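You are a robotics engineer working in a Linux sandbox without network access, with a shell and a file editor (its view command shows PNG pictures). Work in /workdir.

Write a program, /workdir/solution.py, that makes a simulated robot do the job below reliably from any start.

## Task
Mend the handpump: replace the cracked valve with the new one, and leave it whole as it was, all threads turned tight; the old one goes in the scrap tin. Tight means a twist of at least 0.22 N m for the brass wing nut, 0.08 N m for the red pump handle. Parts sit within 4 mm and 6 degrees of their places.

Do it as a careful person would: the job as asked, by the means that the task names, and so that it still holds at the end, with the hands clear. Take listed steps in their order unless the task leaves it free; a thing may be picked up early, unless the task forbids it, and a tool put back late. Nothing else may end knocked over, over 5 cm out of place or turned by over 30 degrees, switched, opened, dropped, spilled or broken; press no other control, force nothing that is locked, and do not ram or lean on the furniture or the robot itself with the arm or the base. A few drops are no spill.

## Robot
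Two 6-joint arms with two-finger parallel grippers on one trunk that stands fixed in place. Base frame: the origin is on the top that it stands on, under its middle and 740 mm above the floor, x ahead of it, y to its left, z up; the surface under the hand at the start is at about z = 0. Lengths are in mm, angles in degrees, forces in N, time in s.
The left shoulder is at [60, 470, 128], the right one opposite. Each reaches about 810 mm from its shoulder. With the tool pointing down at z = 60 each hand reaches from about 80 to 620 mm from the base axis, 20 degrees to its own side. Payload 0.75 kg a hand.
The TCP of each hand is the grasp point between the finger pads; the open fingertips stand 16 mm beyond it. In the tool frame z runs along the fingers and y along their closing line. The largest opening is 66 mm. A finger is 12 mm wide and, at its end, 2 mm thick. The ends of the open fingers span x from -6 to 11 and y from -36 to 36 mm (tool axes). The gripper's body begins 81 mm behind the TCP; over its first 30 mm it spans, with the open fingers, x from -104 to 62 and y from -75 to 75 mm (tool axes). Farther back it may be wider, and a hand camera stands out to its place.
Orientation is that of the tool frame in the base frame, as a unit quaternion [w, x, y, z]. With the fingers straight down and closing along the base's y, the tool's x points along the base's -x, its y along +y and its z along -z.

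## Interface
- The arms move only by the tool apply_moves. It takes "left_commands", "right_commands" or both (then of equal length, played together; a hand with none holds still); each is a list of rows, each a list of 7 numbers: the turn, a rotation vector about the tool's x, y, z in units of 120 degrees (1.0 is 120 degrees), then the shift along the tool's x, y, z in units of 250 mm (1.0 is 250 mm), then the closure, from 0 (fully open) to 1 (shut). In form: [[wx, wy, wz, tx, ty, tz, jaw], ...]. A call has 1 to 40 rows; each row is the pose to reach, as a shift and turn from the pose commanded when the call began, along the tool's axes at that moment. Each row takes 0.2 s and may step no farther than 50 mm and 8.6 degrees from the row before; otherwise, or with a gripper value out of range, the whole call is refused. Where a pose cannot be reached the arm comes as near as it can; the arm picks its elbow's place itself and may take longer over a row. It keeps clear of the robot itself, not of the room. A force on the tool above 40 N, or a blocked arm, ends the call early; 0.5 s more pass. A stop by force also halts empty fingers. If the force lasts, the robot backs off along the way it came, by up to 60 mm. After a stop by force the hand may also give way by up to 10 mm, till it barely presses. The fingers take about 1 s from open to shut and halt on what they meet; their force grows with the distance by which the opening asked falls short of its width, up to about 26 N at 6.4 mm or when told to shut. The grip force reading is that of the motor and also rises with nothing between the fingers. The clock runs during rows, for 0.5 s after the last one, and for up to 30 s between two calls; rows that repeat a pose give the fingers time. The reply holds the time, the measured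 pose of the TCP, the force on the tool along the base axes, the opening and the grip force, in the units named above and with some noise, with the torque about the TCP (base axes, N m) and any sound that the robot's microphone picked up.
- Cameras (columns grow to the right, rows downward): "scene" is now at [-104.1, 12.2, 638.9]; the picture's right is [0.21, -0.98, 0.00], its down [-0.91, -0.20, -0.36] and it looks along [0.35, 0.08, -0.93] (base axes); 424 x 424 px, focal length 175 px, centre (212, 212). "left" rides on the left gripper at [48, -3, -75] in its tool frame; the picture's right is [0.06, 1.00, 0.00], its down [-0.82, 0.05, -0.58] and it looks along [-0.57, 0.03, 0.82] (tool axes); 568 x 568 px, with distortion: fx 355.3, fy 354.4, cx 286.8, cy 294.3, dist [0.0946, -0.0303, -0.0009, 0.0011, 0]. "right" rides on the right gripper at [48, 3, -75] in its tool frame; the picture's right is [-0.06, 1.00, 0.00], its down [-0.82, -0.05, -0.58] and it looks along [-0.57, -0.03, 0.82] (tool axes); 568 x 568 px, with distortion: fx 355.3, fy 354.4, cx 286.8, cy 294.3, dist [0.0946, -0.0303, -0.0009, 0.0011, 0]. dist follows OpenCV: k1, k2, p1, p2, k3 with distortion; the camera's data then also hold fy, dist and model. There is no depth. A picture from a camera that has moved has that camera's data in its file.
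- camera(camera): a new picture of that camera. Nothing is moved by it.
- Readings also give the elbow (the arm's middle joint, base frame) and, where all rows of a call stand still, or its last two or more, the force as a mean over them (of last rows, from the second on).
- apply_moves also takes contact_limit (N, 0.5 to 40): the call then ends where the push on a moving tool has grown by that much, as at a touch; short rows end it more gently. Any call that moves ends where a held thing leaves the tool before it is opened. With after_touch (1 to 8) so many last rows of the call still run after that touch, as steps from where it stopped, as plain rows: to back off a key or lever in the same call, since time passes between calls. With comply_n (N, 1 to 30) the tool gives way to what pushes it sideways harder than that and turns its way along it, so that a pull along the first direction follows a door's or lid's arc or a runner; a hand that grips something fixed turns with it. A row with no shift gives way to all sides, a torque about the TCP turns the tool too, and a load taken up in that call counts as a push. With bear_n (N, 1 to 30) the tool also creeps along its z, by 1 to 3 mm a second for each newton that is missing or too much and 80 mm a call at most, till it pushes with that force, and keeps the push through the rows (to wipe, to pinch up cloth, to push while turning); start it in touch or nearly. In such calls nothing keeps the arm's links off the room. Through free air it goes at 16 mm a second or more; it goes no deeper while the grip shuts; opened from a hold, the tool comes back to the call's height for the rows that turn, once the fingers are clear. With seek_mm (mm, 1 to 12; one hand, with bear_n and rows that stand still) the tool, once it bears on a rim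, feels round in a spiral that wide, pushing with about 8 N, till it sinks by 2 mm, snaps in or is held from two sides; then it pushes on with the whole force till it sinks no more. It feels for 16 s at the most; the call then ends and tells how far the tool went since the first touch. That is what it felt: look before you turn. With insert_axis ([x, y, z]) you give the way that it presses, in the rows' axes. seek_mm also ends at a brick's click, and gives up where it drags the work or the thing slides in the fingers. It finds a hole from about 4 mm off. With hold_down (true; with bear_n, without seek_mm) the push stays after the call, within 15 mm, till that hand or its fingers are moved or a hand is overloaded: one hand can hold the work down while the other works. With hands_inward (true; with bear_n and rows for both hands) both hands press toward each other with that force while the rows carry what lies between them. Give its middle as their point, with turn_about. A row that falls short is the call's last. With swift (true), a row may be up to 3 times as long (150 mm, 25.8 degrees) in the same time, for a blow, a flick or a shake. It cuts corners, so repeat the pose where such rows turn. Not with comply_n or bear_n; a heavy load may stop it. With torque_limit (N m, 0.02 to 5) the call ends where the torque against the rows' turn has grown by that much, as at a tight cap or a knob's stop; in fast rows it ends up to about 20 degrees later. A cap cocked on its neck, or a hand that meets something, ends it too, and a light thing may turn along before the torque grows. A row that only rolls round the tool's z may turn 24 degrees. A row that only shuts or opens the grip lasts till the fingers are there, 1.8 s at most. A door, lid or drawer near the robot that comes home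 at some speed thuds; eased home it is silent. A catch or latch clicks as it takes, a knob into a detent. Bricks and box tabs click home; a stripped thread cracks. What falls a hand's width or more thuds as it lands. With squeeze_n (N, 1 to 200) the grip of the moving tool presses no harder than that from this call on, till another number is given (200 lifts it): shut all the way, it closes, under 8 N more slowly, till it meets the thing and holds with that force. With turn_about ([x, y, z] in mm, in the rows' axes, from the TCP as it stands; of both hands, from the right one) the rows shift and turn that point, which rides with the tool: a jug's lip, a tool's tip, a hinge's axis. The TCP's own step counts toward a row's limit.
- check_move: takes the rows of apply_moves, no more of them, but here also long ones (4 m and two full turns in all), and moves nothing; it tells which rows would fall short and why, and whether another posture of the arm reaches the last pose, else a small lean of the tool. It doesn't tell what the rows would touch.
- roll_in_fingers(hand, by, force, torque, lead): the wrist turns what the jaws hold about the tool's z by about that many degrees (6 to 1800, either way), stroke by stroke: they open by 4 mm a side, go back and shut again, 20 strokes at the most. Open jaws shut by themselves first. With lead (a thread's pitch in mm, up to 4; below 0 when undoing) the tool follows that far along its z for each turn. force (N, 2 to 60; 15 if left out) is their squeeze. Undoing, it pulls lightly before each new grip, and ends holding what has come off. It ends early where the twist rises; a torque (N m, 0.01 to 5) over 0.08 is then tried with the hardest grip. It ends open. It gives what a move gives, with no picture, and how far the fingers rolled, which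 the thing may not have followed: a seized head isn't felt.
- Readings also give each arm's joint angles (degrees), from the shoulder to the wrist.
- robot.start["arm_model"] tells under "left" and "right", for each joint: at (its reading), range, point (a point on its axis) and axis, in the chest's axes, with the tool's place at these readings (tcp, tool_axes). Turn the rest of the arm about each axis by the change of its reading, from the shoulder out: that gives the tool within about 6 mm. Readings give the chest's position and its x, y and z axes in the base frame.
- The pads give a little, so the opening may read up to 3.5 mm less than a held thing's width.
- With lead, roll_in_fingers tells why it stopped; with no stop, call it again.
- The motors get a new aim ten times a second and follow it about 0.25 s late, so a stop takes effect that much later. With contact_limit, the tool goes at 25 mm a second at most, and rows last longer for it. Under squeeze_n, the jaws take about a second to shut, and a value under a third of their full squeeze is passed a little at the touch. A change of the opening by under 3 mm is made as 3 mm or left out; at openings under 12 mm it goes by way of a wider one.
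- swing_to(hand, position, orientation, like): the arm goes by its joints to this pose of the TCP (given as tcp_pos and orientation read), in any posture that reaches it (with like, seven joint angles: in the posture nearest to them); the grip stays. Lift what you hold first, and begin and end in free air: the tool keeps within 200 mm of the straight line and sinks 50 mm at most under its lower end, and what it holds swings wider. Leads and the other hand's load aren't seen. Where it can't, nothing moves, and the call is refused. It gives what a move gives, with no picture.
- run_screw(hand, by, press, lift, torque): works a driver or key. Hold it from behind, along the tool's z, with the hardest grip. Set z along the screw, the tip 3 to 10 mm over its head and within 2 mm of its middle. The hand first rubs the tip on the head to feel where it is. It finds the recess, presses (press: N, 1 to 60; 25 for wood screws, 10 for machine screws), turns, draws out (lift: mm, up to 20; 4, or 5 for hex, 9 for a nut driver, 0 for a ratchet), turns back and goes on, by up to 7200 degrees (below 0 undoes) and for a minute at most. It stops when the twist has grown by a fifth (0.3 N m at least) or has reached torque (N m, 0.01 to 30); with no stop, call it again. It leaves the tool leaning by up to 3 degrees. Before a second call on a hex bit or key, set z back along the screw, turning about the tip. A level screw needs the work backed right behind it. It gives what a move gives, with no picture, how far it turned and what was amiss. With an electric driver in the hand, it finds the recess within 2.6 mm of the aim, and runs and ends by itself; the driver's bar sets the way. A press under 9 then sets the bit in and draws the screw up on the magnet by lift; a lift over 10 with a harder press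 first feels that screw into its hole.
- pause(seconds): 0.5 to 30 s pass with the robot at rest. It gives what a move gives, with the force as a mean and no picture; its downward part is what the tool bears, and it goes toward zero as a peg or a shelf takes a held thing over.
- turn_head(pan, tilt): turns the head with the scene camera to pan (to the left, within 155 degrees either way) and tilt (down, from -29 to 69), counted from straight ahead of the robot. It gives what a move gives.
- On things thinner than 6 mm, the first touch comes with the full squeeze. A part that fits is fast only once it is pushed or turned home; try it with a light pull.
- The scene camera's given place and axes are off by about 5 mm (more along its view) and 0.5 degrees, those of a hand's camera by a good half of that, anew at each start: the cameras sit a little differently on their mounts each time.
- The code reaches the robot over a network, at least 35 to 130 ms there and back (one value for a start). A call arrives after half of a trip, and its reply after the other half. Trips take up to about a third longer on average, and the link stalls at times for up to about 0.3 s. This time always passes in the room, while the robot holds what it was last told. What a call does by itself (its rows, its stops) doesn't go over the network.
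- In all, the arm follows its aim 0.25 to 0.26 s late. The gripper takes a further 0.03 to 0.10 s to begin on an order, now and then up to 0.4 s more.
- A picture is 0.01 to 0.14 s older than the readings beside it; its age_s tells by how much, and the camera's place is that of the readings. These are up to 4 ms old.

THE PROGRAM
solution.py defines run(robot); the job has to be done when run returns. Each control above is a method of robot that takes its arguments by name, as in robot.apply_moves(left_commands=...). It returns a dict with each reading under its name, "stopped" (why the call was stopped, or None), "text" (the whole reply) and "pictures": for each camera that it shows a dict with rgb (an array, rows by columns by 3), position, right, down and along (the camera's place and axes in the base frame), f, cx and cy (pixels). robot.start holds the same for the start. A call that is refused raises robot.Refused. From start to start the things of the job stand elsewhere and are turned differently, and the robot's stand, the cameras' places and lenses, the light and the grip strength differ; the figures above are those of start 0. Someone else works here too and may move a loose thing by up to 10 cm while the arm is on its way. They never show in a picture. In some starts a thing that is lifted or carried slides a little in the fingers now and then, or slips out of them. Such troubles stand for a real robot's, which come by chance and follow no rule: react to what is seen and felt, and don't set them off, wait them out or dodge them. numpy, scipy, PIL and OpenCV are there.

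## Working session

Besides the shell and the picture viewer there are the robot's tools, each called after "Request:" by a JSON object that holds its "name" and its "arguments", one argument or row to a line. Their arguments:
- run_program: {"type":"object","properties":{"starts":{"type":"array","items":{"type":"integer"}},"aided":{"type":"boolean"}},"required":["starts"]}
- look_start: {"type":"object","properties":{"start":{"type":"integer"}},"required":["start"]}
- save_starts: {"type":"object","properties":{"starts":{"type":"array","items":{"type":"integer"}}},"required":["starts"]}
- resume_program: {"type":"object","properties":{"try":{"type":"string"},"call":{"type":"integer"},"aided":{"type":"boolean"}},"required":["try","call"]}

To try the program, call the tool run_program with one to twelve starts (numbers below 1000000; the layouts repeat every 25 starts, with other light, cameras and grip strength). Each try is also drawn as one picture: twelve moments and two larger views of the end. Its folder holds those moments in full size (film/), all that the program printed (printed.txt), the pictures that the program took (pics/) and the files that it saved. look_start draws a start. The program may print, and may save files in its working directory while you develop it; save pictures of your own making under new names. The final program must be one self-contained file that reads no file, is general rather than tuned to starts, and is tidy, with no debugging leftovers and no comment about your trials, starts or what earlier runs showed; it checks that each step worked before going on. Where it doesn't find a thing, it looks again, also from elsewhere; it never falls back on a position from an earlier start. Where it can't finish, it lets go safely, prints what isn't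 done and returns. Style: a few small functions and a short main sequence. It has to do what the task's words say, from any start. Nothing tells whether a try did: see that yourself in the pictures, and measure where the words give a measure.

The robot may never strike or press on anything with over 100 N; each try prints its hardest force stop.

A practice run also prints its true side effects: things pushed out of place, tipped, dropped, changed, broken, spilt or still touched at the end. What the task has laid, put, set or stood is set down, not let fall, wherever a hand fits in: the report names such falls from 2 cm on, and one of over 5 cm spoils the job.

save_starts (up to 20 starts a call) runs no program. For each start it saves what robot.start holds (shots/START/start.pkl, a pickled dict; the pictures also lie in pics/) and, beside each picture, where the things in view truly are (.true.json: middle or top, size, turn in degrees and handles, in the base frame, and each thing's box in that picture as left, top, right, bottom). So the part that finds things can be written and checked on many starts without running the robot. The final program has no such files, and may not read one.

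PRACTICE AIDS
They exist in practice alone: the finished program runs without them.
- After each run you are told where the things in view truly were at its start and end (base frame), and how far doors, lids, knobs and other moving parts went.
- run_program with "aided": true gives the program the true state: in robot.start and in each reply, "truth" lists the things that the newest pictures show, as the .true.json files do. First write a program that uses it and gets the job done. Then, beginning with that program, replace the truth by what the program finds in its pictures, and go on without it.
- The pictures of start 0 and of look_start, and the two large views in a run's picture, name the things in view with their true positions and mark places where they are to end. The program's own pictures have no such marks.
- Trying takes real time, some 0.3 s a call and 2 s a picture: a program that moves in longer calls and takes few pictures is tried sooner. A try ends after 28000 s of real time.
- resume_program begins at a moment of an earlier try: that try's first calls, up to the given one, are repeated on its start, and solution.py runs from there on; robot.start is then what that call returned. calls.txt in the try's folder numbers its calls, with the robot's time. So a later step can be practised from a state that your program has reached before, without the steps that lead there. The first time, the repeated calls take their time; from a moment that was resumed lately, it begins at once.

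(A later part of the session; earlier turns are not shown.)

```bash
cd /workdir; cat src/a_geometry.py src/b_shapes.py src/d_arm.py
```

```text
from contextlib import suppress
from dataclasses import dataclass
from functools import lru_cache

import cv2
import numpy as np
from scipy.spatial import ConvexHull

X, Y, Z = np.eye(3)
HOME = np.eye(4)


class Trouble(Exception):
    """A step that could not be done."""


class Slipped(Trouble):
    """What a hand held has left it."""


# ---------------------------------------------------------------- geometry (mm, degrees)

def rot(v):
    return cv2.Rodrigues(np.radians(np.asarray(v, float)))[0]


def rotvec(R):
    if np.trace(R) > 2.9999:
        return np.degrees([R[2, 1] - R[1, 2], R[0, 2] - R[2, 0], R[1, 0] - R[0, 1]]) / 2
    return np.degrees(cv2.Rodrigues(np.ascontiguousarray(R))[0].ravel())


def pose(R=np.eye(3), p=(0, 0, 0)):
    T = np.eye(4)
    T[:3, :3], T[:3, 3] = R, p
    return T


def frame(axes, p):
    u, _, v = np.linalg.svd(np.transpose(axes))
    return pose(u @ v, p)


def upright(p, angle=0):
    return pose(rot(Z * angle), p)


def inv(T):
    return pose(T[:3, :3].T, -T[:3, :3].T @ T[:3, 3])


def apply(T, points):
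    return np.asarray(points, float) @ T[:3, :3].T + T[:3, 3]


def nudge(x):
    """The pose of a rotation vector and a shift."""
    return pose(rot(x[:3]), x[3:])


def gap(A, B):
    """The nudge that takes pose A to pose B, in A's axes."""
    D = inv(A) @ B
    return np.r_[rotvec(D[:3, :3]), D[:3, 3]]


def carry(T):
    """The matrix that takes a nudge of frame T into the axes that T is given in."""
    R = T[:3, :3]
    return np.block([[R, 0 * R], [np.radians(np.cross(T[:3, 3], R.T).T), R]])


def shift(T, d):
    return pose(p=d) @ T


def turn(T, angle, centre):
    """T turned about the vertical through centre."""
    R = rot(Z * angle)
    return pose(R, centre - R @ centre) @ T


def heading(angle):
    return rot(Z * angle) @ X


def yaw(T):
    return np.degrees(np.arctan2(-T[0, 1], T[1, 1]))


def tilt(T):
    return np.degrees(np.arccos(np.clip(T[2, 2], -1, 1)))


def wrap(angle, period=360):
    return (angle + period / 2) % period - period / 2


def between(A, B, mm, deg):
    g = gap(A, B)
    n = int(max(1, np.ceil(np.linalg.norm(g[3:]) / mm), np.ceil(np.linalg.norm(g[:3]) / deg)))
    return [A @ nudge(g * i / n) for i in range(1, n + 1)]


def tool(p, side, lean, pad=(0, 0, 0)):
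    """Tool pose with its point pad at p, the wrist leaning toward the azimuth side."""
    return pose(rot(Z * side) @ rot(Y * lean) @ np.diag([1., -1, -1]), p) @ pose(p=np.negative(pad))


# ---------------------------------------------------------------- shapes

class Solid:
    """A convex body: its faces, and its edges with the two faces that meet at each."""

    def __init__(self, points, colour=""):
        hull = ConvexHull(points)
        self.points, self.colour = hull.points[hull.vertices], colour
        self.planes = np.unique(hull.equations.round(4), axis=0)
        i, k = np.nonzero(hull.neighbors > np.arange(len(hull.neighbors))[:, None])
        faces = hull.equations[np.c_[i, hull.neighbors[i, k]]]
        ends = hull.points[hull.simplices[i[:, None], (k[:, None] + [1, 2]) % 3]]
        flatness = (faces[:, 0, :3] * faces[:, 1, :3]).sum(1)
        edge = flatness < .9999
        self.ends, self.faces, self.sharp = ends[edge], faces[edge], flatness[edge] < .5
        self.dots = np.vstack([np.linspace(a, b, 2 + int(np.linalg.norm(b - a) / 8)) for a, b in self.ends])

    def distance(self, points):
        return (points @ self.planes[:, :3].T + self.planes[:, 3]).max(1).min()

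    def hides(self, eye, points):
        height, rate = self.planes @ np.r_[eye, 1] + .3, (points - eye) @ self.planes[:, :3].T
        meet = -height / np.where(rate == 0, 1e-9, rate)
        enter, leave = np.where(rate < 0, meet, 0).max(1), np.where(rate < 0, 1, meet).min(1)
        return np.maximum(enter, 0) < np.minimum(leave, 1)


def ring(r, z, x=0, y=0, slant=0, n=40):
    return [[x, y, z] + rot(Y * slant) @ heading(360 * i / n) * r for i in range(n)]


def drum(r, low, high, colour="", y=0):
    return Solid([p for z in (low, high) for p in ring(r, z, y=y, n=40 if r > 12 else 24)], colour)


def block(x, y, low, high, colour="", r=0.):
    """A box of half sizes x and y, its edges rounded by r."""
    ball = np.array([rot(Z * a) @ rot(-Y * b) @ X for a in (0, 30, 60, 90) for b in (0, 30, 60, 90)])
    corner = [x - r, y - r, (high - low) / 2 - r] + r * ball
    return Solid(np.vstack([corner * [i, j, k] for i in (-1, 1) for j in (-1, 1) for k in (-1, 1)])
                 + Z * (low + high) / 2, colour)


def placed(T, shape):
    return [Solid(apply(T, solid.points), solid.colour) for solid in shape]


def box(xs, ys, zs):
    return Solid([[x, y, z] for x in xs for y in ys for z in zs])


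@lru_cache
def fingers(width):
    sections = ((18, (-3.5, 10.5), (-.5, 4)), (-48, (-26, 26), (4, 27)))
    return [Solid([[x, s * (width / 2 + y), z] for z, xs, ys in sections for x in xs for y in ys]) for s in (-1, 1)]


HAND = [box((-22, 22), (-75, 75), (-105, -74)), box((35, 62), (-20, 20), (-100, -73)),
        box((-104, -40), (-35, 35), (-150, -93)), box((-35, 35), (-30, 30), (-240, -105))]

# Each part has its origin under its middle. The pump's frame has the studs along y and x away from the robot.
STUD, STUD_TOP, BASE_TOP, COLLAR_TOP, PLATE_TOP, HEAD, PITCH = 60, 156.5, 10.7, 40.5, 147, 24, 1.25
BASE = [block(43.75, 84, 0, BASE_TOP, "green", 2.5), Solid(ring(39.7, BASE_TOP) + ring(36.9, COLLAR_TOP), "green"),
        drum(4, BASE_TOP, STUD_TOP, y=STUD), drum(4, BASE_TOP, STUD_TOP, y=-STUD)]
BENDS = [ring(10.6, z, x, slant=a, n=16) for x, z, a in
         ((-27, 75.2, 90), (-47.6, 75.2, 90), (-59.2, 72.3, 47), (-70.6, 56, 34))]
BARREL = [drum(29, 0, 100, "green")] + [Solid(a + b, "green") for a, b in zip(BENDS, BENDS[1:])]
PLATE = [block(29, 75, 0, 12, "steel")]
HOLES = [drum(5, 11.9, 12, y=y) for y in (STUD, -STUD)]
PISTON = [drum(23, 0, HEAD), drum(5, HEAD, 150), drum(9, 150, 163, "red"), block(9, 36, 162.5, 177, "red", 4)]
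WING = (8.5, 1.3), (12.3, 1.3), (19.5, 12.3), (19.6, 20.3), (17.4, 22.5), (13.3, 21.9), (8.5, 11.7)
NUT = [drum(9, 0, 12, "brass")] + [Solid([[s * r, y, z] for r, z in WING for y in (-1.7, 1.7)], "brass") for s in (-1, 1)]
KNOB = ring(10.8, 5.2) + ring(10.8, 20.2) + ring(10, 21)
VALVE, OLD_VALVE = [drum(27.8, .9, 5.2, "orange"), Solid(KNOB, "brass")], [drum(27.8, .9, 5.2), Solid(KNOB, "patina")]
TIN = [Solid([p for x in (-48, 48) for y in (-48, 48) for z in (29.5, 30) for p in ring(12, z, x, y, n=16)], "steel")]
LEAFLET = [Solid([[x, y, z] for x, z in ((-96, 0), (50, 265), (96, 0)) for y in (-210, 210)])]
VALVE_SEAT, BARREL_SEAT, PLATE_SEAT, PISTON_SEAT = (upright(Z * z) for z in (30, 35, 135, 51))
BODY = BASE + placed(BARREL_SEAT, BARREL[:1])
SHELL = BODY + placed(PLATE_SEAT, [Solid(PLATE[0].points)])
PUMP = SHELL + placed(PISTON_SEAT, PISTON[1:]) + [drum(9, PLATE_TOP, PLATE_TOP + 12, "brass", y) for y in (STUD, -STUD)]

ROBOT = [drum(52, 0, 45), drum(32, 45, 400), *placed(upright([60, 0, 0]), [drum(95, 0, 90, y=y) for y in (470, -470)])]

# ---------------------------------------------------------------- the arm

HIGH = 262  # the height at which a hand clears the whole pump


class Arm:
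    """One arm, in the pump's frame. Its readings are off, so it learns their error from pictures of the pump."""

    JOINTS = [0, 1, 3, 4, 5, 6]
    DOUBT = np.array([[.01, .3, .3, 2.3, 1.5, 2],        # joint offsets
                      [.001, .03, .08, .25, .25, .001],  # joint flex for each N m
                      [.25, .25, .25, 2.5, 2.5, 2.5],    # the camera on its mount
                      [.3, .3, 10, 30, 30, 1.5]])        # the pump on the top
    SOFT = np.array([0, -.11, -.2, -.6, -.6, 0])         # degrees that a joint gives way for each N m
    WAIST, STRAIGHT, REACH = 75.5, 12, 592               # the limits of the first joint, the elbow and the reach
    LEAST, MOST = np.array([[-60, -100, 20, -150, 14, -168], [74.5, 65, 172, 150, 123, 168]])  # angles that work well
    NOISE = carry(upright(Z * 110)) @ np.diag([.01, .01, .01, .05, .05, .05]) @ carry(upright(Z * 110)).T
    reply = None  # the newest readings, of both arms

    def __init__(self, robot, name):
        self.robot, self.name, Arm.reply = robot, name, robot.start
        model, camera = robot.start["arm_model"][name], robot.start["pictures"][name]
        chest = np.array(robot.start["chest position"])
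        self.at, self.point, self.axis = (np.array(model[k], float)[self.JOINTS] for k in ("at", "point", "axis"))
        self.point += chest
        self.axis /= np.linalg.norm(self.axis, axis=1)[:, None]
        self.rest = frame(model["tool_axes"], model["tcp"] + chest)
        self.mount = inv(self.read()) @ frame([camera[k] for k in ("right", "down", "along")], camera["position"])
        self.load, self.held, self.narrowest = None, None, 0
        self.pump, self.error, self.sightings, self.gains = HOME, np.zeros((4, 6)), [], None
        self.covariance = np.diag(self.DOUBT.ravel() ** 2)
        self.command, self.jaw, self.sag, self.way = self.read(), 0., np.array([0, .35, .7, .5, .1, 0]), np.zeros(6)

    def get(self, reading):
        return self.reply[f"{self.name}_{reading}"]

    def read(self):
        w, *v = self.get("orientation")
        angle = 2 * np.degrees(np.arctan2(np.linalg.norm(v), w))
        return pose(rot(np.array(v) / np.linalg.norm(v) * angle), self.get("tcp_pos"))

    def joints(self):
        return self.solve(self.read(), np.array(self.get("joint angles"))[self.JOINTS])

    def chain(self, q):
        """Each joint's axis and place, and the tool's pose, in the base frame."""
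        T, axes, points = HOME, [], []
        for point, axis, angle in zip(self.point, self.axis, q - self.at):
            R = rot(axis * angle)
            T = T @ pose(R, point - R @ point)
            axes.append(T[:3, :3] @ axis)
            points.append(apply(T, point))
        return np.array(axes), np.array(points), T @ self.rest

    def solve(self, goal, q):
        for _ in range(40):
            axes, points, T = self.chain(q)
            miss = np.r_[3 * rotvec(goal[:3, :3] @ T[:3, :3].T), goal[:3, 3] - T[:3, 3]]
            if np.abs(miss).max() < .01:
                break
            J = np.c_[3 * axes, np.radians(np.cross(axes, T[:3, 3] - points))].T
            step = np.linalg.solve(J.T @ J + 1e-3 * np.eye(6), J.T @ miss)
            q = q + step / max(1, np.abs(step).max() / 20)
            q[2] = max(q[2], self.STRAIGHT)
        return q

    def weight(self, q):
        """Rough torque of the arm's own weight on each joint, N m."""
        axes, points, T = self.chain(q)
        masses = (.8, points[1:3].mean(0), 1), (.7, points[3], 2), (.3, points[4], 4), (.8, apply(T, [-10, 0, -110]), 5)
        return sum((np.cross(c - points, -9.81e-3 * m * Z) * axes).sum(1) * (np.arange(6) <= j) for m, c, j in masses)

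    def bend(self, q):
        return self.error[0] + self.error[1] * self.weight(q)

    def origin(self):
        return self.pump @ nudge(self.error[3])

    def here(self):
        q = self.joints()
        return inv(self.origin()) @ self.chain(q + self.bend(q))[2]

    def aim(self, goal, q):
        """Joint readings at which the tool truly stands at goal."""
        true = self.solve(self.origin() @ goal, q)
        return true - self.bend(true - self.bend(true))

    def camera(self, q):
        """The camera's pose at joint readings q, and how each error moves what it sees."""
        axes, points, T = self.chain(q + self.bend(q))
        place = inv(self.origin()) @ T @ self.mount @ nudge(self.error[2])
        twists = carry(inv(self.origin())) @ np.c_[axes, np.radians(np.cross(points, axes))].T
        return place, np.c_[twists, twists * self.weight(q), carry(place), -np.eye(6)]

    def hand(self):
        return self.here(), fingers(self.get("grip_width"))

    def picture(self):
        data = self.robot.camera(camera=self.name)["pictures"][self.name]
        if self.gains is None:
            self.gains = balance(data["rgb"])
        return Picture(data, self.camera(self.joints())[0], [self.hand()], self.gains)

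    def learn(self, picture, shape, others=()):
        """Correct the arm's error by a picture, just taken, of pump parts that are in their places."""
        J = self.camera(self.joints())[1]
        T, share, doubt = picture.spot([HOME], shape, J @ self.covariance @ J.T + 16 * self.NOISE, others, FAR)
        note("learn", self.name, share, gap(upright(Z * 110), T @ upright(Z * 110)))  # dev
        if share > .65:
            self.correct(picture, T, HOME, doubt)
        return share > .65

    def correct(self, picture, seen, true, doubt):
        """Take in that the picture shows a thing at the pose seen which truly is at true, give or take doubt."""
        q, doubt = self.joints(), carry(true) @ doubt @ carry(true).T + self.NOISE
        self.sightings.append((q, inv(picture.place) @ seen @ inv(true), np.linalg.inv(doubt)))
        for _ in range(3):
            H = np.diag(self.DOUBT.ravel() ** -2)
            slope = H @ self.error.ravel()
            for readings, pump, trust in self.sightings:
                place, J = self.camera(readings)
                H, slope = H + J.T @ trust @ J, slope + J.T @ trust @ gap(HOME, place @ pump)
            self.error = self.error - np.linalg.solve(H, slope).reshape(4, 6)
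        self.covariance = np.linalg.inv(H)
        picture.place, picture.in_front = self.camera(q)[0], [self.hand()]

    def rows(self, poses):
        return {self.name + "_commands": [[*map(float, gap(self.command, T) / np.repeat([120, 250], 3)), self.jaw] for T in poses]}

    def send(self, poses, **options):
        """Command these poses, one a row; tells why the call ended early, if it did."""
        for i in range(0, len(poses), 40):
            part = poses[i:i + 40]
            Arm.reply = self.robot.apply_moves(**self.rows(part), **options)
            self.command = part[-1]
            why = self.reply["stopped"] or next((key for key in self.reply if "out of reach" in key), None)
            if why:
                note("STOP", why[:110], S(self), tru(self.load.name, self.here()[:3, 3]) if self.load else "")  # dev
                self.command = self.read()
                return why

    def has_lost(self):
        return self.load and self.get("grip_width") < self.narrowest

    def follow(self, path, **options):
        """Go through the true poses of path, leading each joint by its sag and its friction."""
        q, poses = self.joints(), [self.command]
        for T in path:
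            last, q = q, self.aim(T, q)
            self.way = np.where(np.abs(q - last) > .06, np.sign(q - last), self.way)
            weight = self.weight(q)
            led = q + self.sag + self.SOFT * weight + self.way * [.3, .09 * max(weight[1], 2), .45, .2, .12, .3]
            led[0] = min(led[0], self.WAIST + 1)
            poses += between(poses[-1], self.chain(led)[2], 45, 8.5)
        why = self.send(poses[1:], **options)
        if self.has_lost():
            raise Slipped(f"the {self.load.name} slipped from the {self.name} hand")
        if why and ("force on the tool" in why or "blocked" in why):
            raise Trouble(f"the {self.name} hand met something")
        if why and "left the tool" in why and len(path) > 1:
            passed = np.argmin([np.linalg.norm(gap(self.here(), T)) for T in path[:-1]])
            return self.follow(path[passed + 1:], **options)
        return why

    def move(self, *goals, mm=30, deg=7):
        path = [self.here()]
        for goal in goals:
            path += between(path[-1], goal, mm, deg)
        self.follow(path[1:])

    def settle(self, goal, within=1.3, tries=5):
        """Learn the sag here, in free air, till the tool stands at goal."""
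        for i in range(tries):
            if np.linalg.norm(self.get("force")) > 20:
                raise Trouble(f"the {self.name} hand leans on something")
            q = self.joints()
            self.sag = np.clip(self.sag + (self.aim(goal, q) - q) * (.6 if i else .9), -4, 4)
            if np.linalg.norm(gap(goal, self.here()).reshape(2, 3), axis=1).max() < within:
                break
            self.follow([goal])

    def grip(self, width):
        self.jaw = float(np.clip(1 - width / 66, 0, 1))
        self.send([self.command])
        return self.get("grip_width")

    def wrist(self, T):
        """Where the wrist stands from the shoulder with the tool at T."""
        return apply(self.origin() @ T, apply(inv(self.rest), self.point[4])) - self.point[1]

    def posture(self, T):
        return self.aim(T, np.array([50., -10, 110, 0, 70, -70]))

    def reaches(self, T):
        """Whether T suits the joints. The roll keeps to half a turn, so that the short way to a pose is always open."""
        wrist = self.wrist(T)
        if abs(wrap(yaw(T) + 120 * np.sign(self.point[0, 1]))) > 91 or wrist[0] < 0 or np.linalg.norm(wrist) > self.REACH + 10:
            return False
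        q = self.posture(T)
        return np.all((self.LEAST < q) & (q < self.MOST))

    def may_go(self, T):
        """Whether the robot itself finds the way down to T clear of its body."""
        poses = [self.chain(self.aim(G, self.joints()))[2] for G in (self.over(T, HIGH), T)]
        return self.reaches(T) and "every row is in reach" in self.robot.check_move(**self.rows(poses))["text"]

    def over(self, T, height):
        """T raised toward height, as far as the arm reaches."""
        x, y, z = self.wrist(T)
        return shift(T, Z * max(min(height - T[2, 3], np.sqrt(max(self.REACH ** 2 - x * x - y * y, 0)) - z), 0))

    def rise(self, height=HIGH):
        top = self.over(self.here(), height)
        if top[2, 3] > self.here()[2, 3] + 5:
            self.move(top, mm=9 if self.load else 15)

    def travel(self, goal, height=HIGH):
        """Go up to height, across, and down to goal."""
        path = [self.over(T, height) for T in between(self.here(), goal, 20 if self.load else 30, 7)]
        self.rise(height)
        self.follow(path)
        if path[-1][2, 3] > goal[2, 3] + 100:
            self.settle(path[-1], 3, 2)
        if path[-1][2, 3] > goal[2, 3]:
            self.move(goal, mm=20)
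        if np.linalg.norm(gap(goal, self.here())) > 35:
            raise Trouble(f"the {self.name} arm was held up")

    def view(self, target, side, lean, distance):
        """The tool pose at which the camera has target in the middle of its picture."""
        return tool(target, side, lean, apply(self.mount, Z * distance))

    def look(self, *view):
        self.move(self.view(*view))
        return self.picture()
```

```bash
cd /workdir; cat src/e_parts.py src/f_looking.py
```

```text
# ---------------------------------------------------------------- the things on the top

@dataclass
class Hold:
    """A tool pose in a part's frame, the part's width there give or take play, and a mark against choosing it."""
    pose: np.ndarray
    width: float
    play: float = 3
    mark: float = 0


class Part:
    """A loose thing: its last known pose, its seat among the pump parts around, and the ways it can rest on the top.

    It looks the same after a turn by period. The job needs one of its holds; spare ones serve to bring it in reach."""

    def __init__(self, name, shape, period, seat=HOME, around=BASE, holds=(), spare=(), fallen=(), opening=52, more=()):
        self.name, self.shape, self.period, self.rests = name, shape, period, [HOME, *fallen]
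        self.seat, self.pose, self.around, self.gap = seat, seat, around, 0
        self.holds, self.spare, self.opening = list(holds), list(spare), opening
        self.bulk = Solid(np.vstack([solid.points for solid in [*shape, *more]]))

    def over_seat(self, T):
        return np.linalg.norm((T - self.seat)[:2, 3]) < 10 and T[2, 3] > self.seat[2, 3] - 6 and tilt(T) < 20

    def in_seat(self, T):
        return np.all(np.abs(T - self.seat)[:3, 3] < [7, 7, 2.5]) and tilt(T) < 4


def clearance(T, opening, dots):
    """How far the open hand at T stays from the dots."""
    near = apply(inv(T), dots)
    return min(solid.distance(near) for solid in HAND + fingers(opening))


def lying(radius, roll):
    """The two ways in which a round part lies on its side, along x, propped on a wing or spout."""
    return [pose(rot(Y * 90) @ rot(Z * way * roll), Z * radius) for way in (1, -1)]


def holds_across(rests, point, pad, *width):
    return [Hold(inv(rest) @ tool(point, side, lean, pad), *width)
            for rest in rests for side in (0, 180) for lean in (-42, -20, 0, 20, 45)]


def holds_around(height, leans, pad, width):
    return [Hold(tool(Z * height, side, lean, pad), width) for side in range(0, 360, 10) for lean in leans]


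def knob_holds(*leans):
    return holds_around(14, leans, (3.5, 0, 11), 20.5)


def nut_hold(side):
    """The hold on a nut from this side, near a multiple of 90 degrees from its wings: by the wing tips or by the hub."""
    if round(side / 90) % 2:
        return Hold(tool(Z * 15.5, side, 48, (3, 0, 8)), 38.8, mark=10)
    return Hold(tool(Z * 10.5, side, 48, (3.5, 0, 11)), 16.8)


def handle_hold(side):
    return Hold(tool(Z * 169, side, 55, (3.5, 0, 6)), 17.2, mark=abs(wrap(side - 90, 180)) / 3)


def wing_nut(name, y):
    from_above = [Hold(tool(Z * 15.5, side, lean, (3, 0, 10)), 38.8) for side in (90, 270) for lean in (-25, 0, 25)]
    return Part(f"{name} wing nut", NUT, 180, upright([0, y, PLATE_TOP], 90), SHELL,
                [nut_hold(side) for side in (0, 90, 180, 270)],
                from_above + holds_across(lying(9, 68), (5, 0, 4.5), (3.5, 0, 16), 28, 14), lying(9, 68))


def barrel():
    spout = np.vstack([solid.dots for solid in BARREL[1:]])
    spare = holds_around(91, (-20, 21, 42), (3.5, 0, 8), 57) + holds_across(lying(29, 105), (46, 0, 29), (3.5, 0, 8), 57)
    return Part("barrel", BARREL, 360, BARREL_SEAT, BASE, [Hold(tool(Z * 91, 55, 21, (3.5, 0, 8)), 57)],
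                [hold for hold in spare if clearance(hold.pose, 66, spout) > 0], lying(29, 105), 66)


class Bench:
    """The arms, and what is known to stand on the top."""

    def __init__(self, left, right):
        self.arms, self.nuts = (left, right), {"left": wing_nut("left", STUD), "right": wing_nut("right", -STUD)}
        self.piston = Part("piston", PISTON, 180, PISTON_SEAT, SHELL,
                           [handle_hold(side + skew) for side in (90, -90) for skew in (0, 25, -25)],
                           opening=60, more=[drum(80, HEAD, HEAD + 12)])
        self.plate, self.barrel = Part("plate", PLATE + HOLES, 180, PLATE_SEAT, BODY), barrel()
        self.old, self.new = (Part(name, shape, 1, VALVE_SEAT, BASE, knob_holds(27), knob_holds(0, 42, 47, 56), opening=40)
                              for name, shape in (("cracked valve", OLD_VALVE), ("new valve", VALVE)))
        self.tin = Part("scrap tin", TIN, 90, more=[drum(60, 0, 1)])
        self.parts = [*self.nuts.values(), self.piston, self.barrel, self.old, self.new, self.tin]
        self.fixed, self.leaflet, self.clutter = BASE + placed(inv(left.origin()), ROBOT), None, np.zeros((0, 3))

    def dots(self, but):
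        return np.vstack([self.clutter, *(solid.dots for solid in self.fixed),
                          *(apply(part.pose, part.bulk.dots) for part in self.parts if part is not but)])
# ---------------------------------------------------------------- looking

REST = {"left": tool((0, 250, 300), 45, 10), "right": tool((170, -480, 300), -60, 10)}

# Views of the pump: side, lean, distance and the height looked at.
VIEWS = {"left": [(50, 15, 320, 130), (90, 45, 300, 80), (90, 55, 210, 80), (70, 35, 240, 130), (70, 15, 210, 130),
                  (10, 0, 260, 130), (-20, 15, 190, 130)],
         "right": [(-55, 10, 320, 130), (-85, 45, 260, 130), (-70, 55, 220, 80), (-40, 55, 260, 80),
                   (-55, 20, 210, 130), (-25, 15, 210, 130)]}

# High views of the top: the point looked at, side and lean.
LOOKOUTS = {"left": [((-40, 160, 0), 30, -10), ((130, -20, 0), 70, -18), ((-70, 40, 0), 60, -5), ((60, 200, 0), 70, -15),
                     ((-110, 220, 0), 0, -5), ((130, -150, 0), 110, 0)],
            "right": [((-40, -290, 0), -25, -10), ((140, -160, 0), -60, -15), ((260, -330, 0), -110, -15),
                      ((-70, -260, 0), -50, 0), ((0, -380, 0), -10, -15)]}


def rest(arm):
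    if np.linalg.norm(gap(REST[arm.name], arm.here())) > 40:
        arm.travel(REST[arm.name])


def make_way(arm, bench):
    for other in bench.arms:
        if other is not arm:
            rest(other)


def find_pump(arm):
    """Look over the middle of the top for the red handle on its green body."""
    for target in ([160, 60, 130], [200, 140, 130], [200, -40, 130], [300, 60, 130]):
        picture = arm.look(target, 50, 10, 380)
        guesses = [upright(p * [1, 1, 0], a) for p in picture.blobs("red", 220, 400, 4000) for a in range(-90, 90, 10)]
        T, share, doubt = picture.spot(guesses, PUMP, [3, 3, 10, 15, 15, 15], rough=FAR)
        note("find_pump", len(guesses), share, P(T))  # dev
        if share > .65:
            arm.pump = upright(T[:3, 3] * [1, 1, 0], yaw(T))
            return arm.correct(picture, T, HOME, doubt)
    raise Trouble("the pump was not found")


def calibrate(arm):
    seen = sum(arm.learn(arm.look(Z * height, *view), PUMP) for *view, height in VIEWS[arm.name])
    note("calibrated", arm.name, seen, arm.error.ravel(), P(arm.origin()))  # dev
    if seen < 4:
        raise Trouble(f"the {arm.name} hand cannot see the pump well enough")


def spread(T, doubt):
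    """The covariance, in T's axes, of turns and shifts that are in doubt along the pump's axes."""
    axes = carry(pose(T[:3, :3].T))
    return axes @ np.diag(np.square(doubt)) @ axes.T


def levelled(T):
    return upright(T[:3, 3], yaw(T)) if tilt(T) < 8 else T


def locate(picture, part, expected, doubt, others=()):
    """The pose of a part that should be about where expected, if the picture shows it. Nuts and handle may have spun."""
    search = part.shape, spread(expected, doubt), [*others, (HOME, part.around)]
    T, share, _ = picture.spot([expected], *search)
    spins = [expected @ upright(Z * up, a) for a in range(0, 180, 10) for up in (0, -2, 2) if part.period == 180]
    for guesses in spins, *([shift(expected, d)] for d in np.r_[np.eye(3), -np.eye(3)] * doubt[3:] * 3):
        if share < .8:
            other, its_share, _ = picture.spot(guesses, *search)
            if its_share > share + .06:
                T, share = other, its_share
    note("see", part.name, share, gap(expected, T), P(T), tru(part.name, T[:3, 3]))  # dev
    spun = yaw(inv(expected) @ T)
    return T @ upright([0, 0, 0], wrap(spun, part.period) - spun) if share > .5 else None


def see(arm, part, others=(), doubt=(1, 1, 15, 4, 4, 1)):
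    """Measure a part that should be about where it was; tells whether it is there."""
    T = locate(arm.picture(), part, part.pose, doubt, others)
    if T is not None:
        part.pose = levelled(T)
    return T is not None


def guesses(picture, bench, part):
    """For each patch of the part's colour and each way of resting there: the part's poses, turned all round."""
    solid = max((solid for solid in part.shape if solid.colour), key=lambda solid: np.ptp(solid.points, axis=0)[:2].prod())
    area = np.sort(np.ptp(solid.points, axis=0))[1:].prod()
    known = [(other.pose, other.shape) for other in bench.parts if other is not part]
    for level in {0, BASE_TOP, part.seat[2, 3]}:
        for rest in part.rests:
            middle = apply(rest, solid.points.mean(0))
            for blob in picture.blobs(solid.colour, level + middle[2], area / 5, area * 4)[:6]:
                if (level == 0 or np.linalg.norm(blob[:2]) < 85) and picture.shows(HOME, blob[None], known):
                    yield [upright(blob, a) @ shift(rest, -middle) for a in range(0, 360 if tilt(rest) else part.period, 15)]


def recognise(picture, bench, part):
    """Look for a part all over a picture, upright or fallen; tells whether it was found."""
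    best = 0
    for poses in guesses(picture, bench, part):
        T, share, _ = picture.spot(poses, part.shape, spread(poses[0], [2, 2, 15, 15, 15, 2]), [(HOME, BASE)], FAR)
        note("spot", part.name, share, picture.cover(T, part.shape), picture.shows(T, part.bulk.dots).mean(), P(T), tru(part.name, T[:3, 3]))  # dev
        possible = part.over_seat(T) or min(solid.distance(apply(T, part.bulk.dots)) for solid in BASE[:2]) > -4
        if possible and share > .65 and picture.cover(T, part.shape) > best and picture.shows(T, part.bulk.dots).mean() > .7:
            best, part.pose = picture.cover(T, part.shape), levelled(T)
    return best > 0


def look_out(arm, lookout):
    arm.travel(arm.view(*lookout, 390))
    return arm.picture()


def find(arm, bench, part):
    """Look for a part from high up: first with this hand and near where it was, then all over the top."""
    views = [(hand, lookout) for hand in bench.arms for lookout in LOOKOUTS[hand.name]]
    for hand, lookout in sorted(views, key=lambda v: np.linalg.norm(v[1][0] - part.pose[:3, 3]) + 200 * (v[0] is not arm)):
        make_way(hand, bench)
        if recognise(look_out(hand, lookout), bench, part):
            note("found", part.name, P(part.pose), tru(part.name, part.pose[:3, 3]))  # dev
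            return make_way(arm, bench)
    raise Trouble(f"the {part.name} was not found")


def chart(bench, pictures):
    """Note where most pictures show neither the bare top nor a known thing, and lay the leaflet's foot into that."""
    grid = np.moveaxis(np.mgrid[-200:480:8., -520:480:8., 0:1][..., 0], 0, -1)
    top, known = grid.reshape(-1, 3), [(HOME, bench.fixed), *((part.pose, [part.bulk]) for part in bench.parts)]
    votes = sum((picture.has("wood", HOME, top) - .5) * picture.shows(HOME, top, known) for picture in pictures)
    bare = np.sign(votes).reshape(grid.shape[:2])
    bare *= cv2.erode(np.abs(bare), None)
    rim = (bare < 0) & (cv2.dilate(bare, None) > 0)
    bench.clutter = np.vstack([grid[rim] + Z * z for z in (5, 35)])

    def best_at(angle):
        near = (grid[:71, :71] - grid[35, 35]) @ rot(Z * angle)
        outside = (np.abs(near) - LEAFLET[0].points.max(0))[..., :2].max(2)
        match = cv2.filter2D(bare, -1, np.sign(outside) * (np.abs(outside) < 24) * (near[..., 0] < 30), borderType=0)
        return match.max(), upright(top[match.argmax()], angle)

    bench.leaflet = placed(max(map(best_at, range(-40, 41, 2)), key=lambda fit: fit[0])[1], LEAFLET)[0]
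    note("leaflet", bench.leaflet.points.round().tolist())  # dev


def survey(left, right):
    """Learn where the pump, the new valve and the tin are, and how each arm errs."""
    find_pump(left)
    pictures = {}
    for arm in (left, right):
        calibrate(arm)
        pictures[arm] = [look_out(arm, lookout) for lookout in LOOKOUTS[arm.name]]
        rest(arm)
        right.pump = right.pump if arm is right else left.origin()
    bench = Bench(left, right)
    for arm, part in ((left, bench.new), (right, bench.tin)):
        if not any(recognise(picture, bench, part) for picture in pictures[arm]):
            find(arm, bench, part)
    chart(bench, pictures[left] + pictures[right])
    return bench
```

```bash
cd /workdir; cat src/g_handling.py src/z_dev.py; cat x7.py x5.py
```

```text
# ---------------------------------------------------------------- taking, carrying and setting down

CORNERS = np.vstack([solid.points for solid in HAND + fingers(66)])
SPOTS = [(-10, 165), (20, 210), (-40, 220), (80, 120), (45, -150), (100, -160), (140, -40), (195, -158), (215, -130), (200, -380), (300, -250), (270, -380)]


def comfort(arm, bench, T, opening, dots):
    """How well the hand can stand at T: with room to the dots and the leaflet, and with its wrist near the robot."""
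    corners = apply(T, CORNERS)
    if corners[:, 2].min() < -5 or not arm.reaches(T):
        return -99
    elbow, wrist = apply(inv(arm.origin()), arm.chain(arm.posture(T))[1][[2, 4]])
    links = np.vstack([np.linspace(elbow, wrist, 15), np.linspace(wrist, apply(T, -Z * 90), 5)])
    room = min(clearance(T, opening, dots), bench.leaflet.distance(corners), bench.leaflet.distance(links) - 30)
    return min(room, 22) - arm.wrist(T)[0] / 100 if room > -8 else -99


def free_places(bench, part):
    """The poses in which a part can rest on the bare top for a while, the nearest first."""
    dots, spots = bench.dots(part), sorted(SPOTS, key=lambda spot: np.linalg.norm(spot - part.pose[:2, 3]))
    poses = [upright([*spot, 0], a) @ rest for spot in spots for a in range(0, 360, 30) for rest in part.rests]
    return [T for T in poses if part.bulk.distance(apply(inv(T), dots)) > 15]


def next_grip(arm, bench, part, holds):
    """The hand and hold to grip a part with. Where arm has no room for one of holds yet, also the places to move it to."""
    dots, grips, goals, places, best = bench.dots(part), [(arm, hold) for hold in holds], [], [], (-90,)

    def suits(hand, hold, T):
        return comfort(hand, bench, T @ hold.pose, part.opening, dots) - hold.mark - 3 * (hand is not arm)

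    for cost in range(0, 48, 12):
        for score, hand, hold in sorted(((suits(*grip, part.pose) - cost, *grip) for grip in grips), key=lambda g: -g[0])[:12]:
            if score > best[0] and hand.may_go(part.pose @ hold.pose):
                best = score, hand, hold, goals
        if best[0] > -cost or best[1:] and part.over_seat(part.pose):
            break
        places = places or free_places(bench, part)
        goals = [T for T in places if any(suits(*grip, T) > 5 for grip in grips)]
        grips = [(hand, hold) for hand in bench.arms for hold in part.holds + part.spare if any(suits(hand, hold, T) > 5 for T in goals)]
    if not best[1:]:
        raise Trouble(f"no hand can get at the {part.name}")
    note("take", part.name, best[1].name, best[0], len(best[3]), H(part.pose @ best[2].pose))  # dev
    return best[1:]


def close_on(arm, part, hold, way_in):
    """Go to a hold on a part by this last shift, and grip; tells whether the part is in the fingers."""
    goal = part.pose @ hold.pose
    arm.move(shift(goal, -way_in))
    arm.settle(shift(goal, -way_in), 2)
    arm.move(goal, mm=10)
    arm.settle(goal, 1.8, 3)
    before = gap(goal, arm.here())  # dev
    width = arm.grip(0)
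    note("grip", part.name, hold.width, before, S(arm), tru(part.name, part.pose[:3, 3]))  # dev
    if abs(width - hold.width) < hold.play:
        arm.load, arm.held, arm.narrowest = part, inv(arm.here()) @ part.pose, width - hold.play * 1.7
        arm.held[1, 3] = inv(hold.pose)[1, 3]
    else:
        arm.grip(part.opening)
    return arm.load is part


def let_go(arm):
    part, arm.load = arm.load, None
    part.pose = levelled(arm.here() @ arm.held)
    arm.grip(part.opening)


def pick_up(arm, bench, part, hold):
    """Go over a part and grip it if it is still there; if not, find it. Tells whether the hand holds it."""
    expected = part.pose
    make_way(arm, bench)
    arm.rise()
    arm.grip(part.opening)
    hold.mark += 2  # so that another is tried if this one keeps failing
    arm.travel(shift(expected @ hold.pose, Z * 30))
    if not see(arm, part):
        find(arm, bench, part)
    elif np.linalg.norm(gap(expected, part.pose)) < 15 and close_on(arm, part, hold, -Z * 15):
        hold.mark -= 2
    return arm.load is part


def take(arm, bench, part, holds=None):
    """Grip a part by one of its holds. If need be, first stand it up or move it to where that can be done."""
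    for _ in range(12):
        if arm.load is part:
            return
        hand, hold, goals = next_grip(arm, bench, part, holds or part.holds)
        if pick_up(hand, bench, part, hold) and goals:
            put(hand, bench, goals)
    raise Trouble(f"the {part.name} could not be gripped")


def bring(arm, T):
    """Carry the held part to pose T, with its foot above the studs on the way."""
    goal = T @ inv(arm.held)
    arm.travel(goal, max(HIGH, STUD_TOP + 22 + goal[2, 3] - T[2, 3]))
    arm.settle(goal, 2)


def lower(arm, height):
    """Go straight down till the held part is at this height or stands on something; gives the part's pose."""
    start = arm.here()
    way = (start @ arm.held)[2, 3] - height
    for down in np.arange(2, way + 12, 2):
        arm.move(shift(start, -Z * down))
        sunk = start[2, 3] - arm.here()[2, 3]
        note("  down", down, gap(start, arm.here()) @ carry(pose(start[:3, :3])).T, arm.get("force"))  # dev
        if sunk > way or down > sunk + 12 or arm.get("force")[2] > 5:
            break
    arm.move(shift(arm.here(), -Z))
    return arm.here() @ arm.held


def facing(arm, spots, sides):
    """The poses of the held part, upright at these spots, at which the wrist leans toward these sides."""
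    x, y, _ = -inv(arm.held)[:3, 2]
    return [upright([*spot, 0][:3], side - np.degrees(np.arctan2(y, x))) for spot in spots for side in sides]


def best_place(arm, bench, places):
    """Of these poses for the held part, the first that leaves ample room, or else the one that leaves most."""
    part, dots = arm.load, bench.dots(arm.load)

    def score(T):
        room = comfort(arm, bench, T @ inv(arm.held), part.opening, dots), part.bulk.distance(apply(inv(T), dots))
        return min(*room, 12) - tilt(T) / 5

    for T in sorted(places, key=score, reverse=True)[:12]:
        if score(T) > -90 and arm.may_go(T @ inv(arm.held)):
            note("place", part.name, score(T), P(T), H(T @ inv(arm.held)))  # dev
            return T
    raise Trouble(f"there is no place for the {part.name}")


def set_down(arm, bench, place):
    """Set the held part down at a place just under it, and see where it stands."""
    part = arm.load
    arm.move(shift(place, Z * 8) @ inv(arm.held), mm=8)
    lower(arm, place[2, 3] - 2)
    let_go(arm)
    part.pose[2, 3] = place[2, 3]
    arm.move(shift(arm.here(), Z * 30), mm=10)
    if not see(arm, part):
        find(arm, bench, part)


def put(arm, bench, places):
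    place = best_place(arm, bench, places)
    bring(arm, shift(place, Z * 20))
    set_down(arm, bench, place)


def put_aside(arm, bench, part, spots, sides):
    take(arm, bench, part)
    put(arm, bench, facing(arm, spots, sides))


def line_up(arm, goal, eye):
    """Hold the held part at goal, as the camera of the arm eye sees it among the pump parts around its seat."""
    part = arm.load
    for _ in range(4):
        picture, hand = eye.picture(), [arm.hand()]
        eye.learn(picture, part.around, hand + [(arm.here() @ arm.held, part.shape)])
        T = locate(picture, part, arm.here() @ arm.held, (4, 4, 8, 2, 2, 3), hand)
        if T is None:
            raise Trouble(f"the {part.name} cannot be seen in the hand")
        arm.held = inv(arm.here()) @ T
        note("  line_up", gap(goal, T))  # dev
        if np.abs(gap(goal, T) / [1, 1, 1, .6, .6, 1.5]).max() < 1:
            return
        arm.move(goal @ inv(arm.held), mm=5, deg=3)
        arm.settle(goal @ inv(arm.held), .6, 8)
    if np.abs(gap(goal, arm.here() @ arm.held)).max() > 3:
        raise Trouble(f"the {part.name} does not line up")


def insert(arm, seat, mouth, eye):
    """Lower the held part into its seat, whose mouth is at this height; where it catches, try a little beside."""
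    part = arm.load
    for aside in ((0, 0), (0, 0), (0, 0), (0, -1), (0, 1), (1, 0), (-1, 0), (0, 0)):
        line_up(arm, shift(seat, [*aside, mouth + 3 - seat[2, 3]]), eye)
        above, reached = arm.here(), lower(arm, seat[2, 3] + .5)
        reached[2, 3] = max(reached[2, 3], seat[2, 3])
        seen = locate(eye.picture(), part, reached, (2, 2, 3, 2, 2, 2), [arm.hand()])
        note("insert", part.name, aside, P(reached), tru(part.name, reached[:3, 3]))  # dev
        if seen is not None and part.in_seat(seen):
            return
        arm.move(shift(above, Z * 5), mm=5)
    raise Trouble(f"the {part.name} does not go into its seat")


def leave_seated(arm, eye):
    """Let go of the part just fitted, and see that it stays in its seat."""
    part = arm.load
    let_go(arm)
    if not (see(eye, part, [arm.hand()]) and part.in_seat(part.pose)):
        raise Trouble(f"the {part.name} is not in its seat")

# ---------------------------------------------------------------- dev harness
import pickle,time,traceback
np.set_printoptions(precision=2,suppress=True,linewidth=200)
LOG=[None];NOW={'t':0,'n':0,'truth':[],'pic':0}
def note(*a):
    if LOG[0] is None: LOG[0]=open('log.txt','w')
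    print('%6.1f c%d'%(NOW['t'],NOW['n']),*[('%.2f'%x if isinstance(x,float) else x) for x in a],file=LOG[0],flush=True)
def tru(name,near=None):
    name=name.split()[-1];c=[t for t in NOW['truth'] if name in t['name']]
    if not c: return None
    pos=lambda t:np.array(t.get('centre') or t['top'])-[130,80,0]
    t=min(c,key=lambda t:np.linalg.norm(pos(t)[:2]-np.array(near)[:2])) if near is not None else c[0]
    return 'TRUE[%s %s yaw %s tilt %s z %s]'%(name,pos(t).astype(int).tolist(),t.get('yaw'),t.get('tilt'),t.get('foot_top_z'))
def P(T): return '(%s yaw %.1f tilt %.1f)'%(T[:3,3].round(1),yaw(T),tilt(T))
def H(T):
    z=-T[:3,2];return 'p%s side %.0f lean %.0f'%(T[:3,3].round(1),np.degrees(np.arctan2(z[1],z[0])),np.degrees(np.arccos(z[2])))
def S(A):
    T=A.here();z=-T[:3,2]
    return 'p%s side %.0f lean %.0f F%s M%s w%s/%s'%(T[:3,3].round(1),np.degrees(np.arctan2(z[1],z[0])),np.degrees(np.arccos(z[2])),A.get('force'),A.get('torque'),A.get('grip_width'),A.get('gripper_force'))
class Proxy:
    def __init__(s,robot): s.r=robot;s.start=robot.start;s.Refused=robot.Refused
    def __getattr__(s,name):
        def call(**k):
            r=getattr(s.r,name)(**k);NOW['n']+=1;NOW['t']=r.get('t',NOW['t']);NOW['truth']=r.get('truth') or NOW['truth']
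            for key in r:
                if 'sound' in key or 'heard' in key: note('SOUND',key,r[key])
            if name=='camera': NOW['data']=r['pictures'][k['camera']]
            return r
        return call
_picture=Arm.picture
def picture(s):
    p=_picture(s);NOW['pic']+=1
    d=dict(data=NOW['data'],place=p.place,tool=s.here(),width=s.get('grip_width'),gains=s.gains,truth=NOW['truth'],q=s.joints(),name=s.name)
    pickle.dump(d,open('p%03d.pkl'%NOW['pic'],'wb'));note('PIC',NOW['pic'],s.name);return p
Arm.picture=picture
_follow=Arm.follow;PATHS=[]
def follow(s,path,*a,**k):
    r=_follow(s,path,*a,**k);PATHS.append((s.name,NOW['n'],s.get('grip_width'),np.array(path),s.here(),s.joints(),s.get('force'),s.solve(s.command,s.joints()),s.way.copy(),s.weight(s.joints()),r));return r
Arm.follow=follow
def _module():
    import sys,types
    if __name__!='prog':
        m=types.ModuleType('prog');m.__dict__.update(globals());sys.modules['prog']=m
        for c in(Arm,Part,Bench,Solid,Picture,Hold): c.__module__='prog'
Arm.__getstate__=lambda a:{k:v for k,v in a.__dict__.items() if k!='robot'}
def checkpoint(tag,*state):
    note('CHECKPOINT',tag);_module()
    try: pickle.dump(PATHS,open("paths.pk","wb"));pickle.dump(state,open('ck_%s.pk'%tag,'wb'))
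    except Exception: note(traceback.format_exc())
def restore(robot,run,start,tag):
    _module();out=pickle.load(open('/workdir/runs/%03d_start%d/ck_%s.pk'%(run,start,tag),'rb'))
    left,right,old=out;bench=old
    for a in(left,right): a.robot=robot
    Arm.reply=robot.start if robot else pickle.load(open('/workdir/shots/0/start.pkl','rb'))
    return left,right,bench
_run=run
def run(robot):
    t0=time.time()
    try: _run(Proxy(robot))
    except Exception: note(traceback.format_exc());print(traceback.format_exc().strip().split('\n')[-1][:150])
    pickle.dump(PATHS,open('paths.pk','wb'));note('END real',time.time()-t0);print('t',NOW['t'])
import os
START=int(os.getcwd().split('start')[1].split('_')[0]) if 'start' in os.getcwd() else 0
def away(arm,nut):
    arm.move(back(arm.here(), 10), back(tool(nut.pose[:3, 3] + Z * 22, np.mean(SIDES[arm.name]), 48), 22))
def breakaway(arm,bench,strokes):
    nut=bench.nuts[arm.name];on_stud(arm,bench,nut)
    angle=face_nut(arm,nut,UP);hold=nut_hold(SIDES[arm.name][1]-angle-yaw(nut.pose))
    if close_on(arm,nut,hold,10*(nut.pose@hold.pose)[:3,2]):
        start=arm.here()
        with suppress(Slipped):
            for more in np.arange(1.5,min(angle,30),1.5):
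                arm.follow([turn(start,more,nut.seat[:3,3])]);note('break',arm.name,more,yaw(arm.here())-yaw(start),S(arm),tru('nut',start[:3,3]))
        let_go(arm)
    for _ in range(strokes): stroke(arm,nut,UP,face_nut(arm,nut,UP))
    away(arm,nut)
def guard(bench,*a):
    try: persist(bench,*a)
    except Trouble as t: note('GAVE UP',t)
def tight_test(L,R,b,steps):
    for k in range(4):
        checkpoint('t%d'%k,L,R,b)
        for arm in ((L,R),(R,L))[k%2]: guard(b,breakaway,arm,(5,4,6,3)[k])
        for s in steps[11:15]: note('STEP',s[0]);guard(b,*s[1:])
        if NOW['t']>1700: break
    for arm in (L,R): guard(b,breakaway,arm,0)
def nut_test(L,R,b,steps):
    A=L if START==0 else R;nut=b.nuts[A.name];rng=np.random.default_rng(START);guard(b,*steps[A is R][1:]);above=nut.spare[:6]
    for k in range(14):
        if NOW['t']>2000: break
        checkpoint('n%d'%k,L,R,b)
        guard(b,take,A,nut)
        if A.load:
            if A is L: A.travel(tool((30,200,35),rng.uniform(-25,70),-5))
            elif k%2: A.travel(tool((240,-360,35),rng.uniform(-110,-50),-5))
            else: A.travel(tool((280,-300,90),rng.uniform(-140,-90),75))
            A.load=None;A.grip(52);nut.pose=upright(A.here()[:3,3]*[1,1,0]);A.rise()
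        x0=(5,11,1,15)[(k//2+START)%4];note('VARIANT',x0)
        nut.spare=above+holds_across(lying(9,68),(x0,0,4.5),(3.5,0,16),28,14)
        with suppress(Trouble): find(A,b,nut)
def barrel_test(L,R,b,steps):
    for s in steps[:4]: guard(b,*s[1:])
    for k in range(8):
        if NOW['t']>2000: break
        checkpoint('b%d'%k,L,R,b)
        guard(b,take,L,b.barrel)
        if L.load:
            T=facing(L,[(110,-150)],[(120,100,110,90)[k%4]])[0];bring(L,shift(T,Z*30))
            G=shift(T,Z*22)@inv(L.held);c=T[:3,3]+Z*22;Rr=rot(G[:3,1]*38)
            G=max((pose(Q,c-Q@c)@G for Q in(Rr,Rr.T)),key=lambda A:A[2,2])
            L.move(G);L.load=None;L.grip(66);L.rise()
        with suppress(Trouble): find(L,b,b.barrel)
full=run
def run(robot):
    test={3:tight_test,17:tight_test,0:nut_test,13:nut_test,9:barrel_test}.get(START)
    if not test: return full(robot)
    L,R=Arm(robot,'left'),Arm(robot,'right');b=survey(L,R);test(L,R,b,plan(L,R,b))
    for arm in (L,R): rest(arm)
import os
START=int(os.getcwd().split('start')[1].split('_')[0]) if 'start' in os.getcwd() else 0
```

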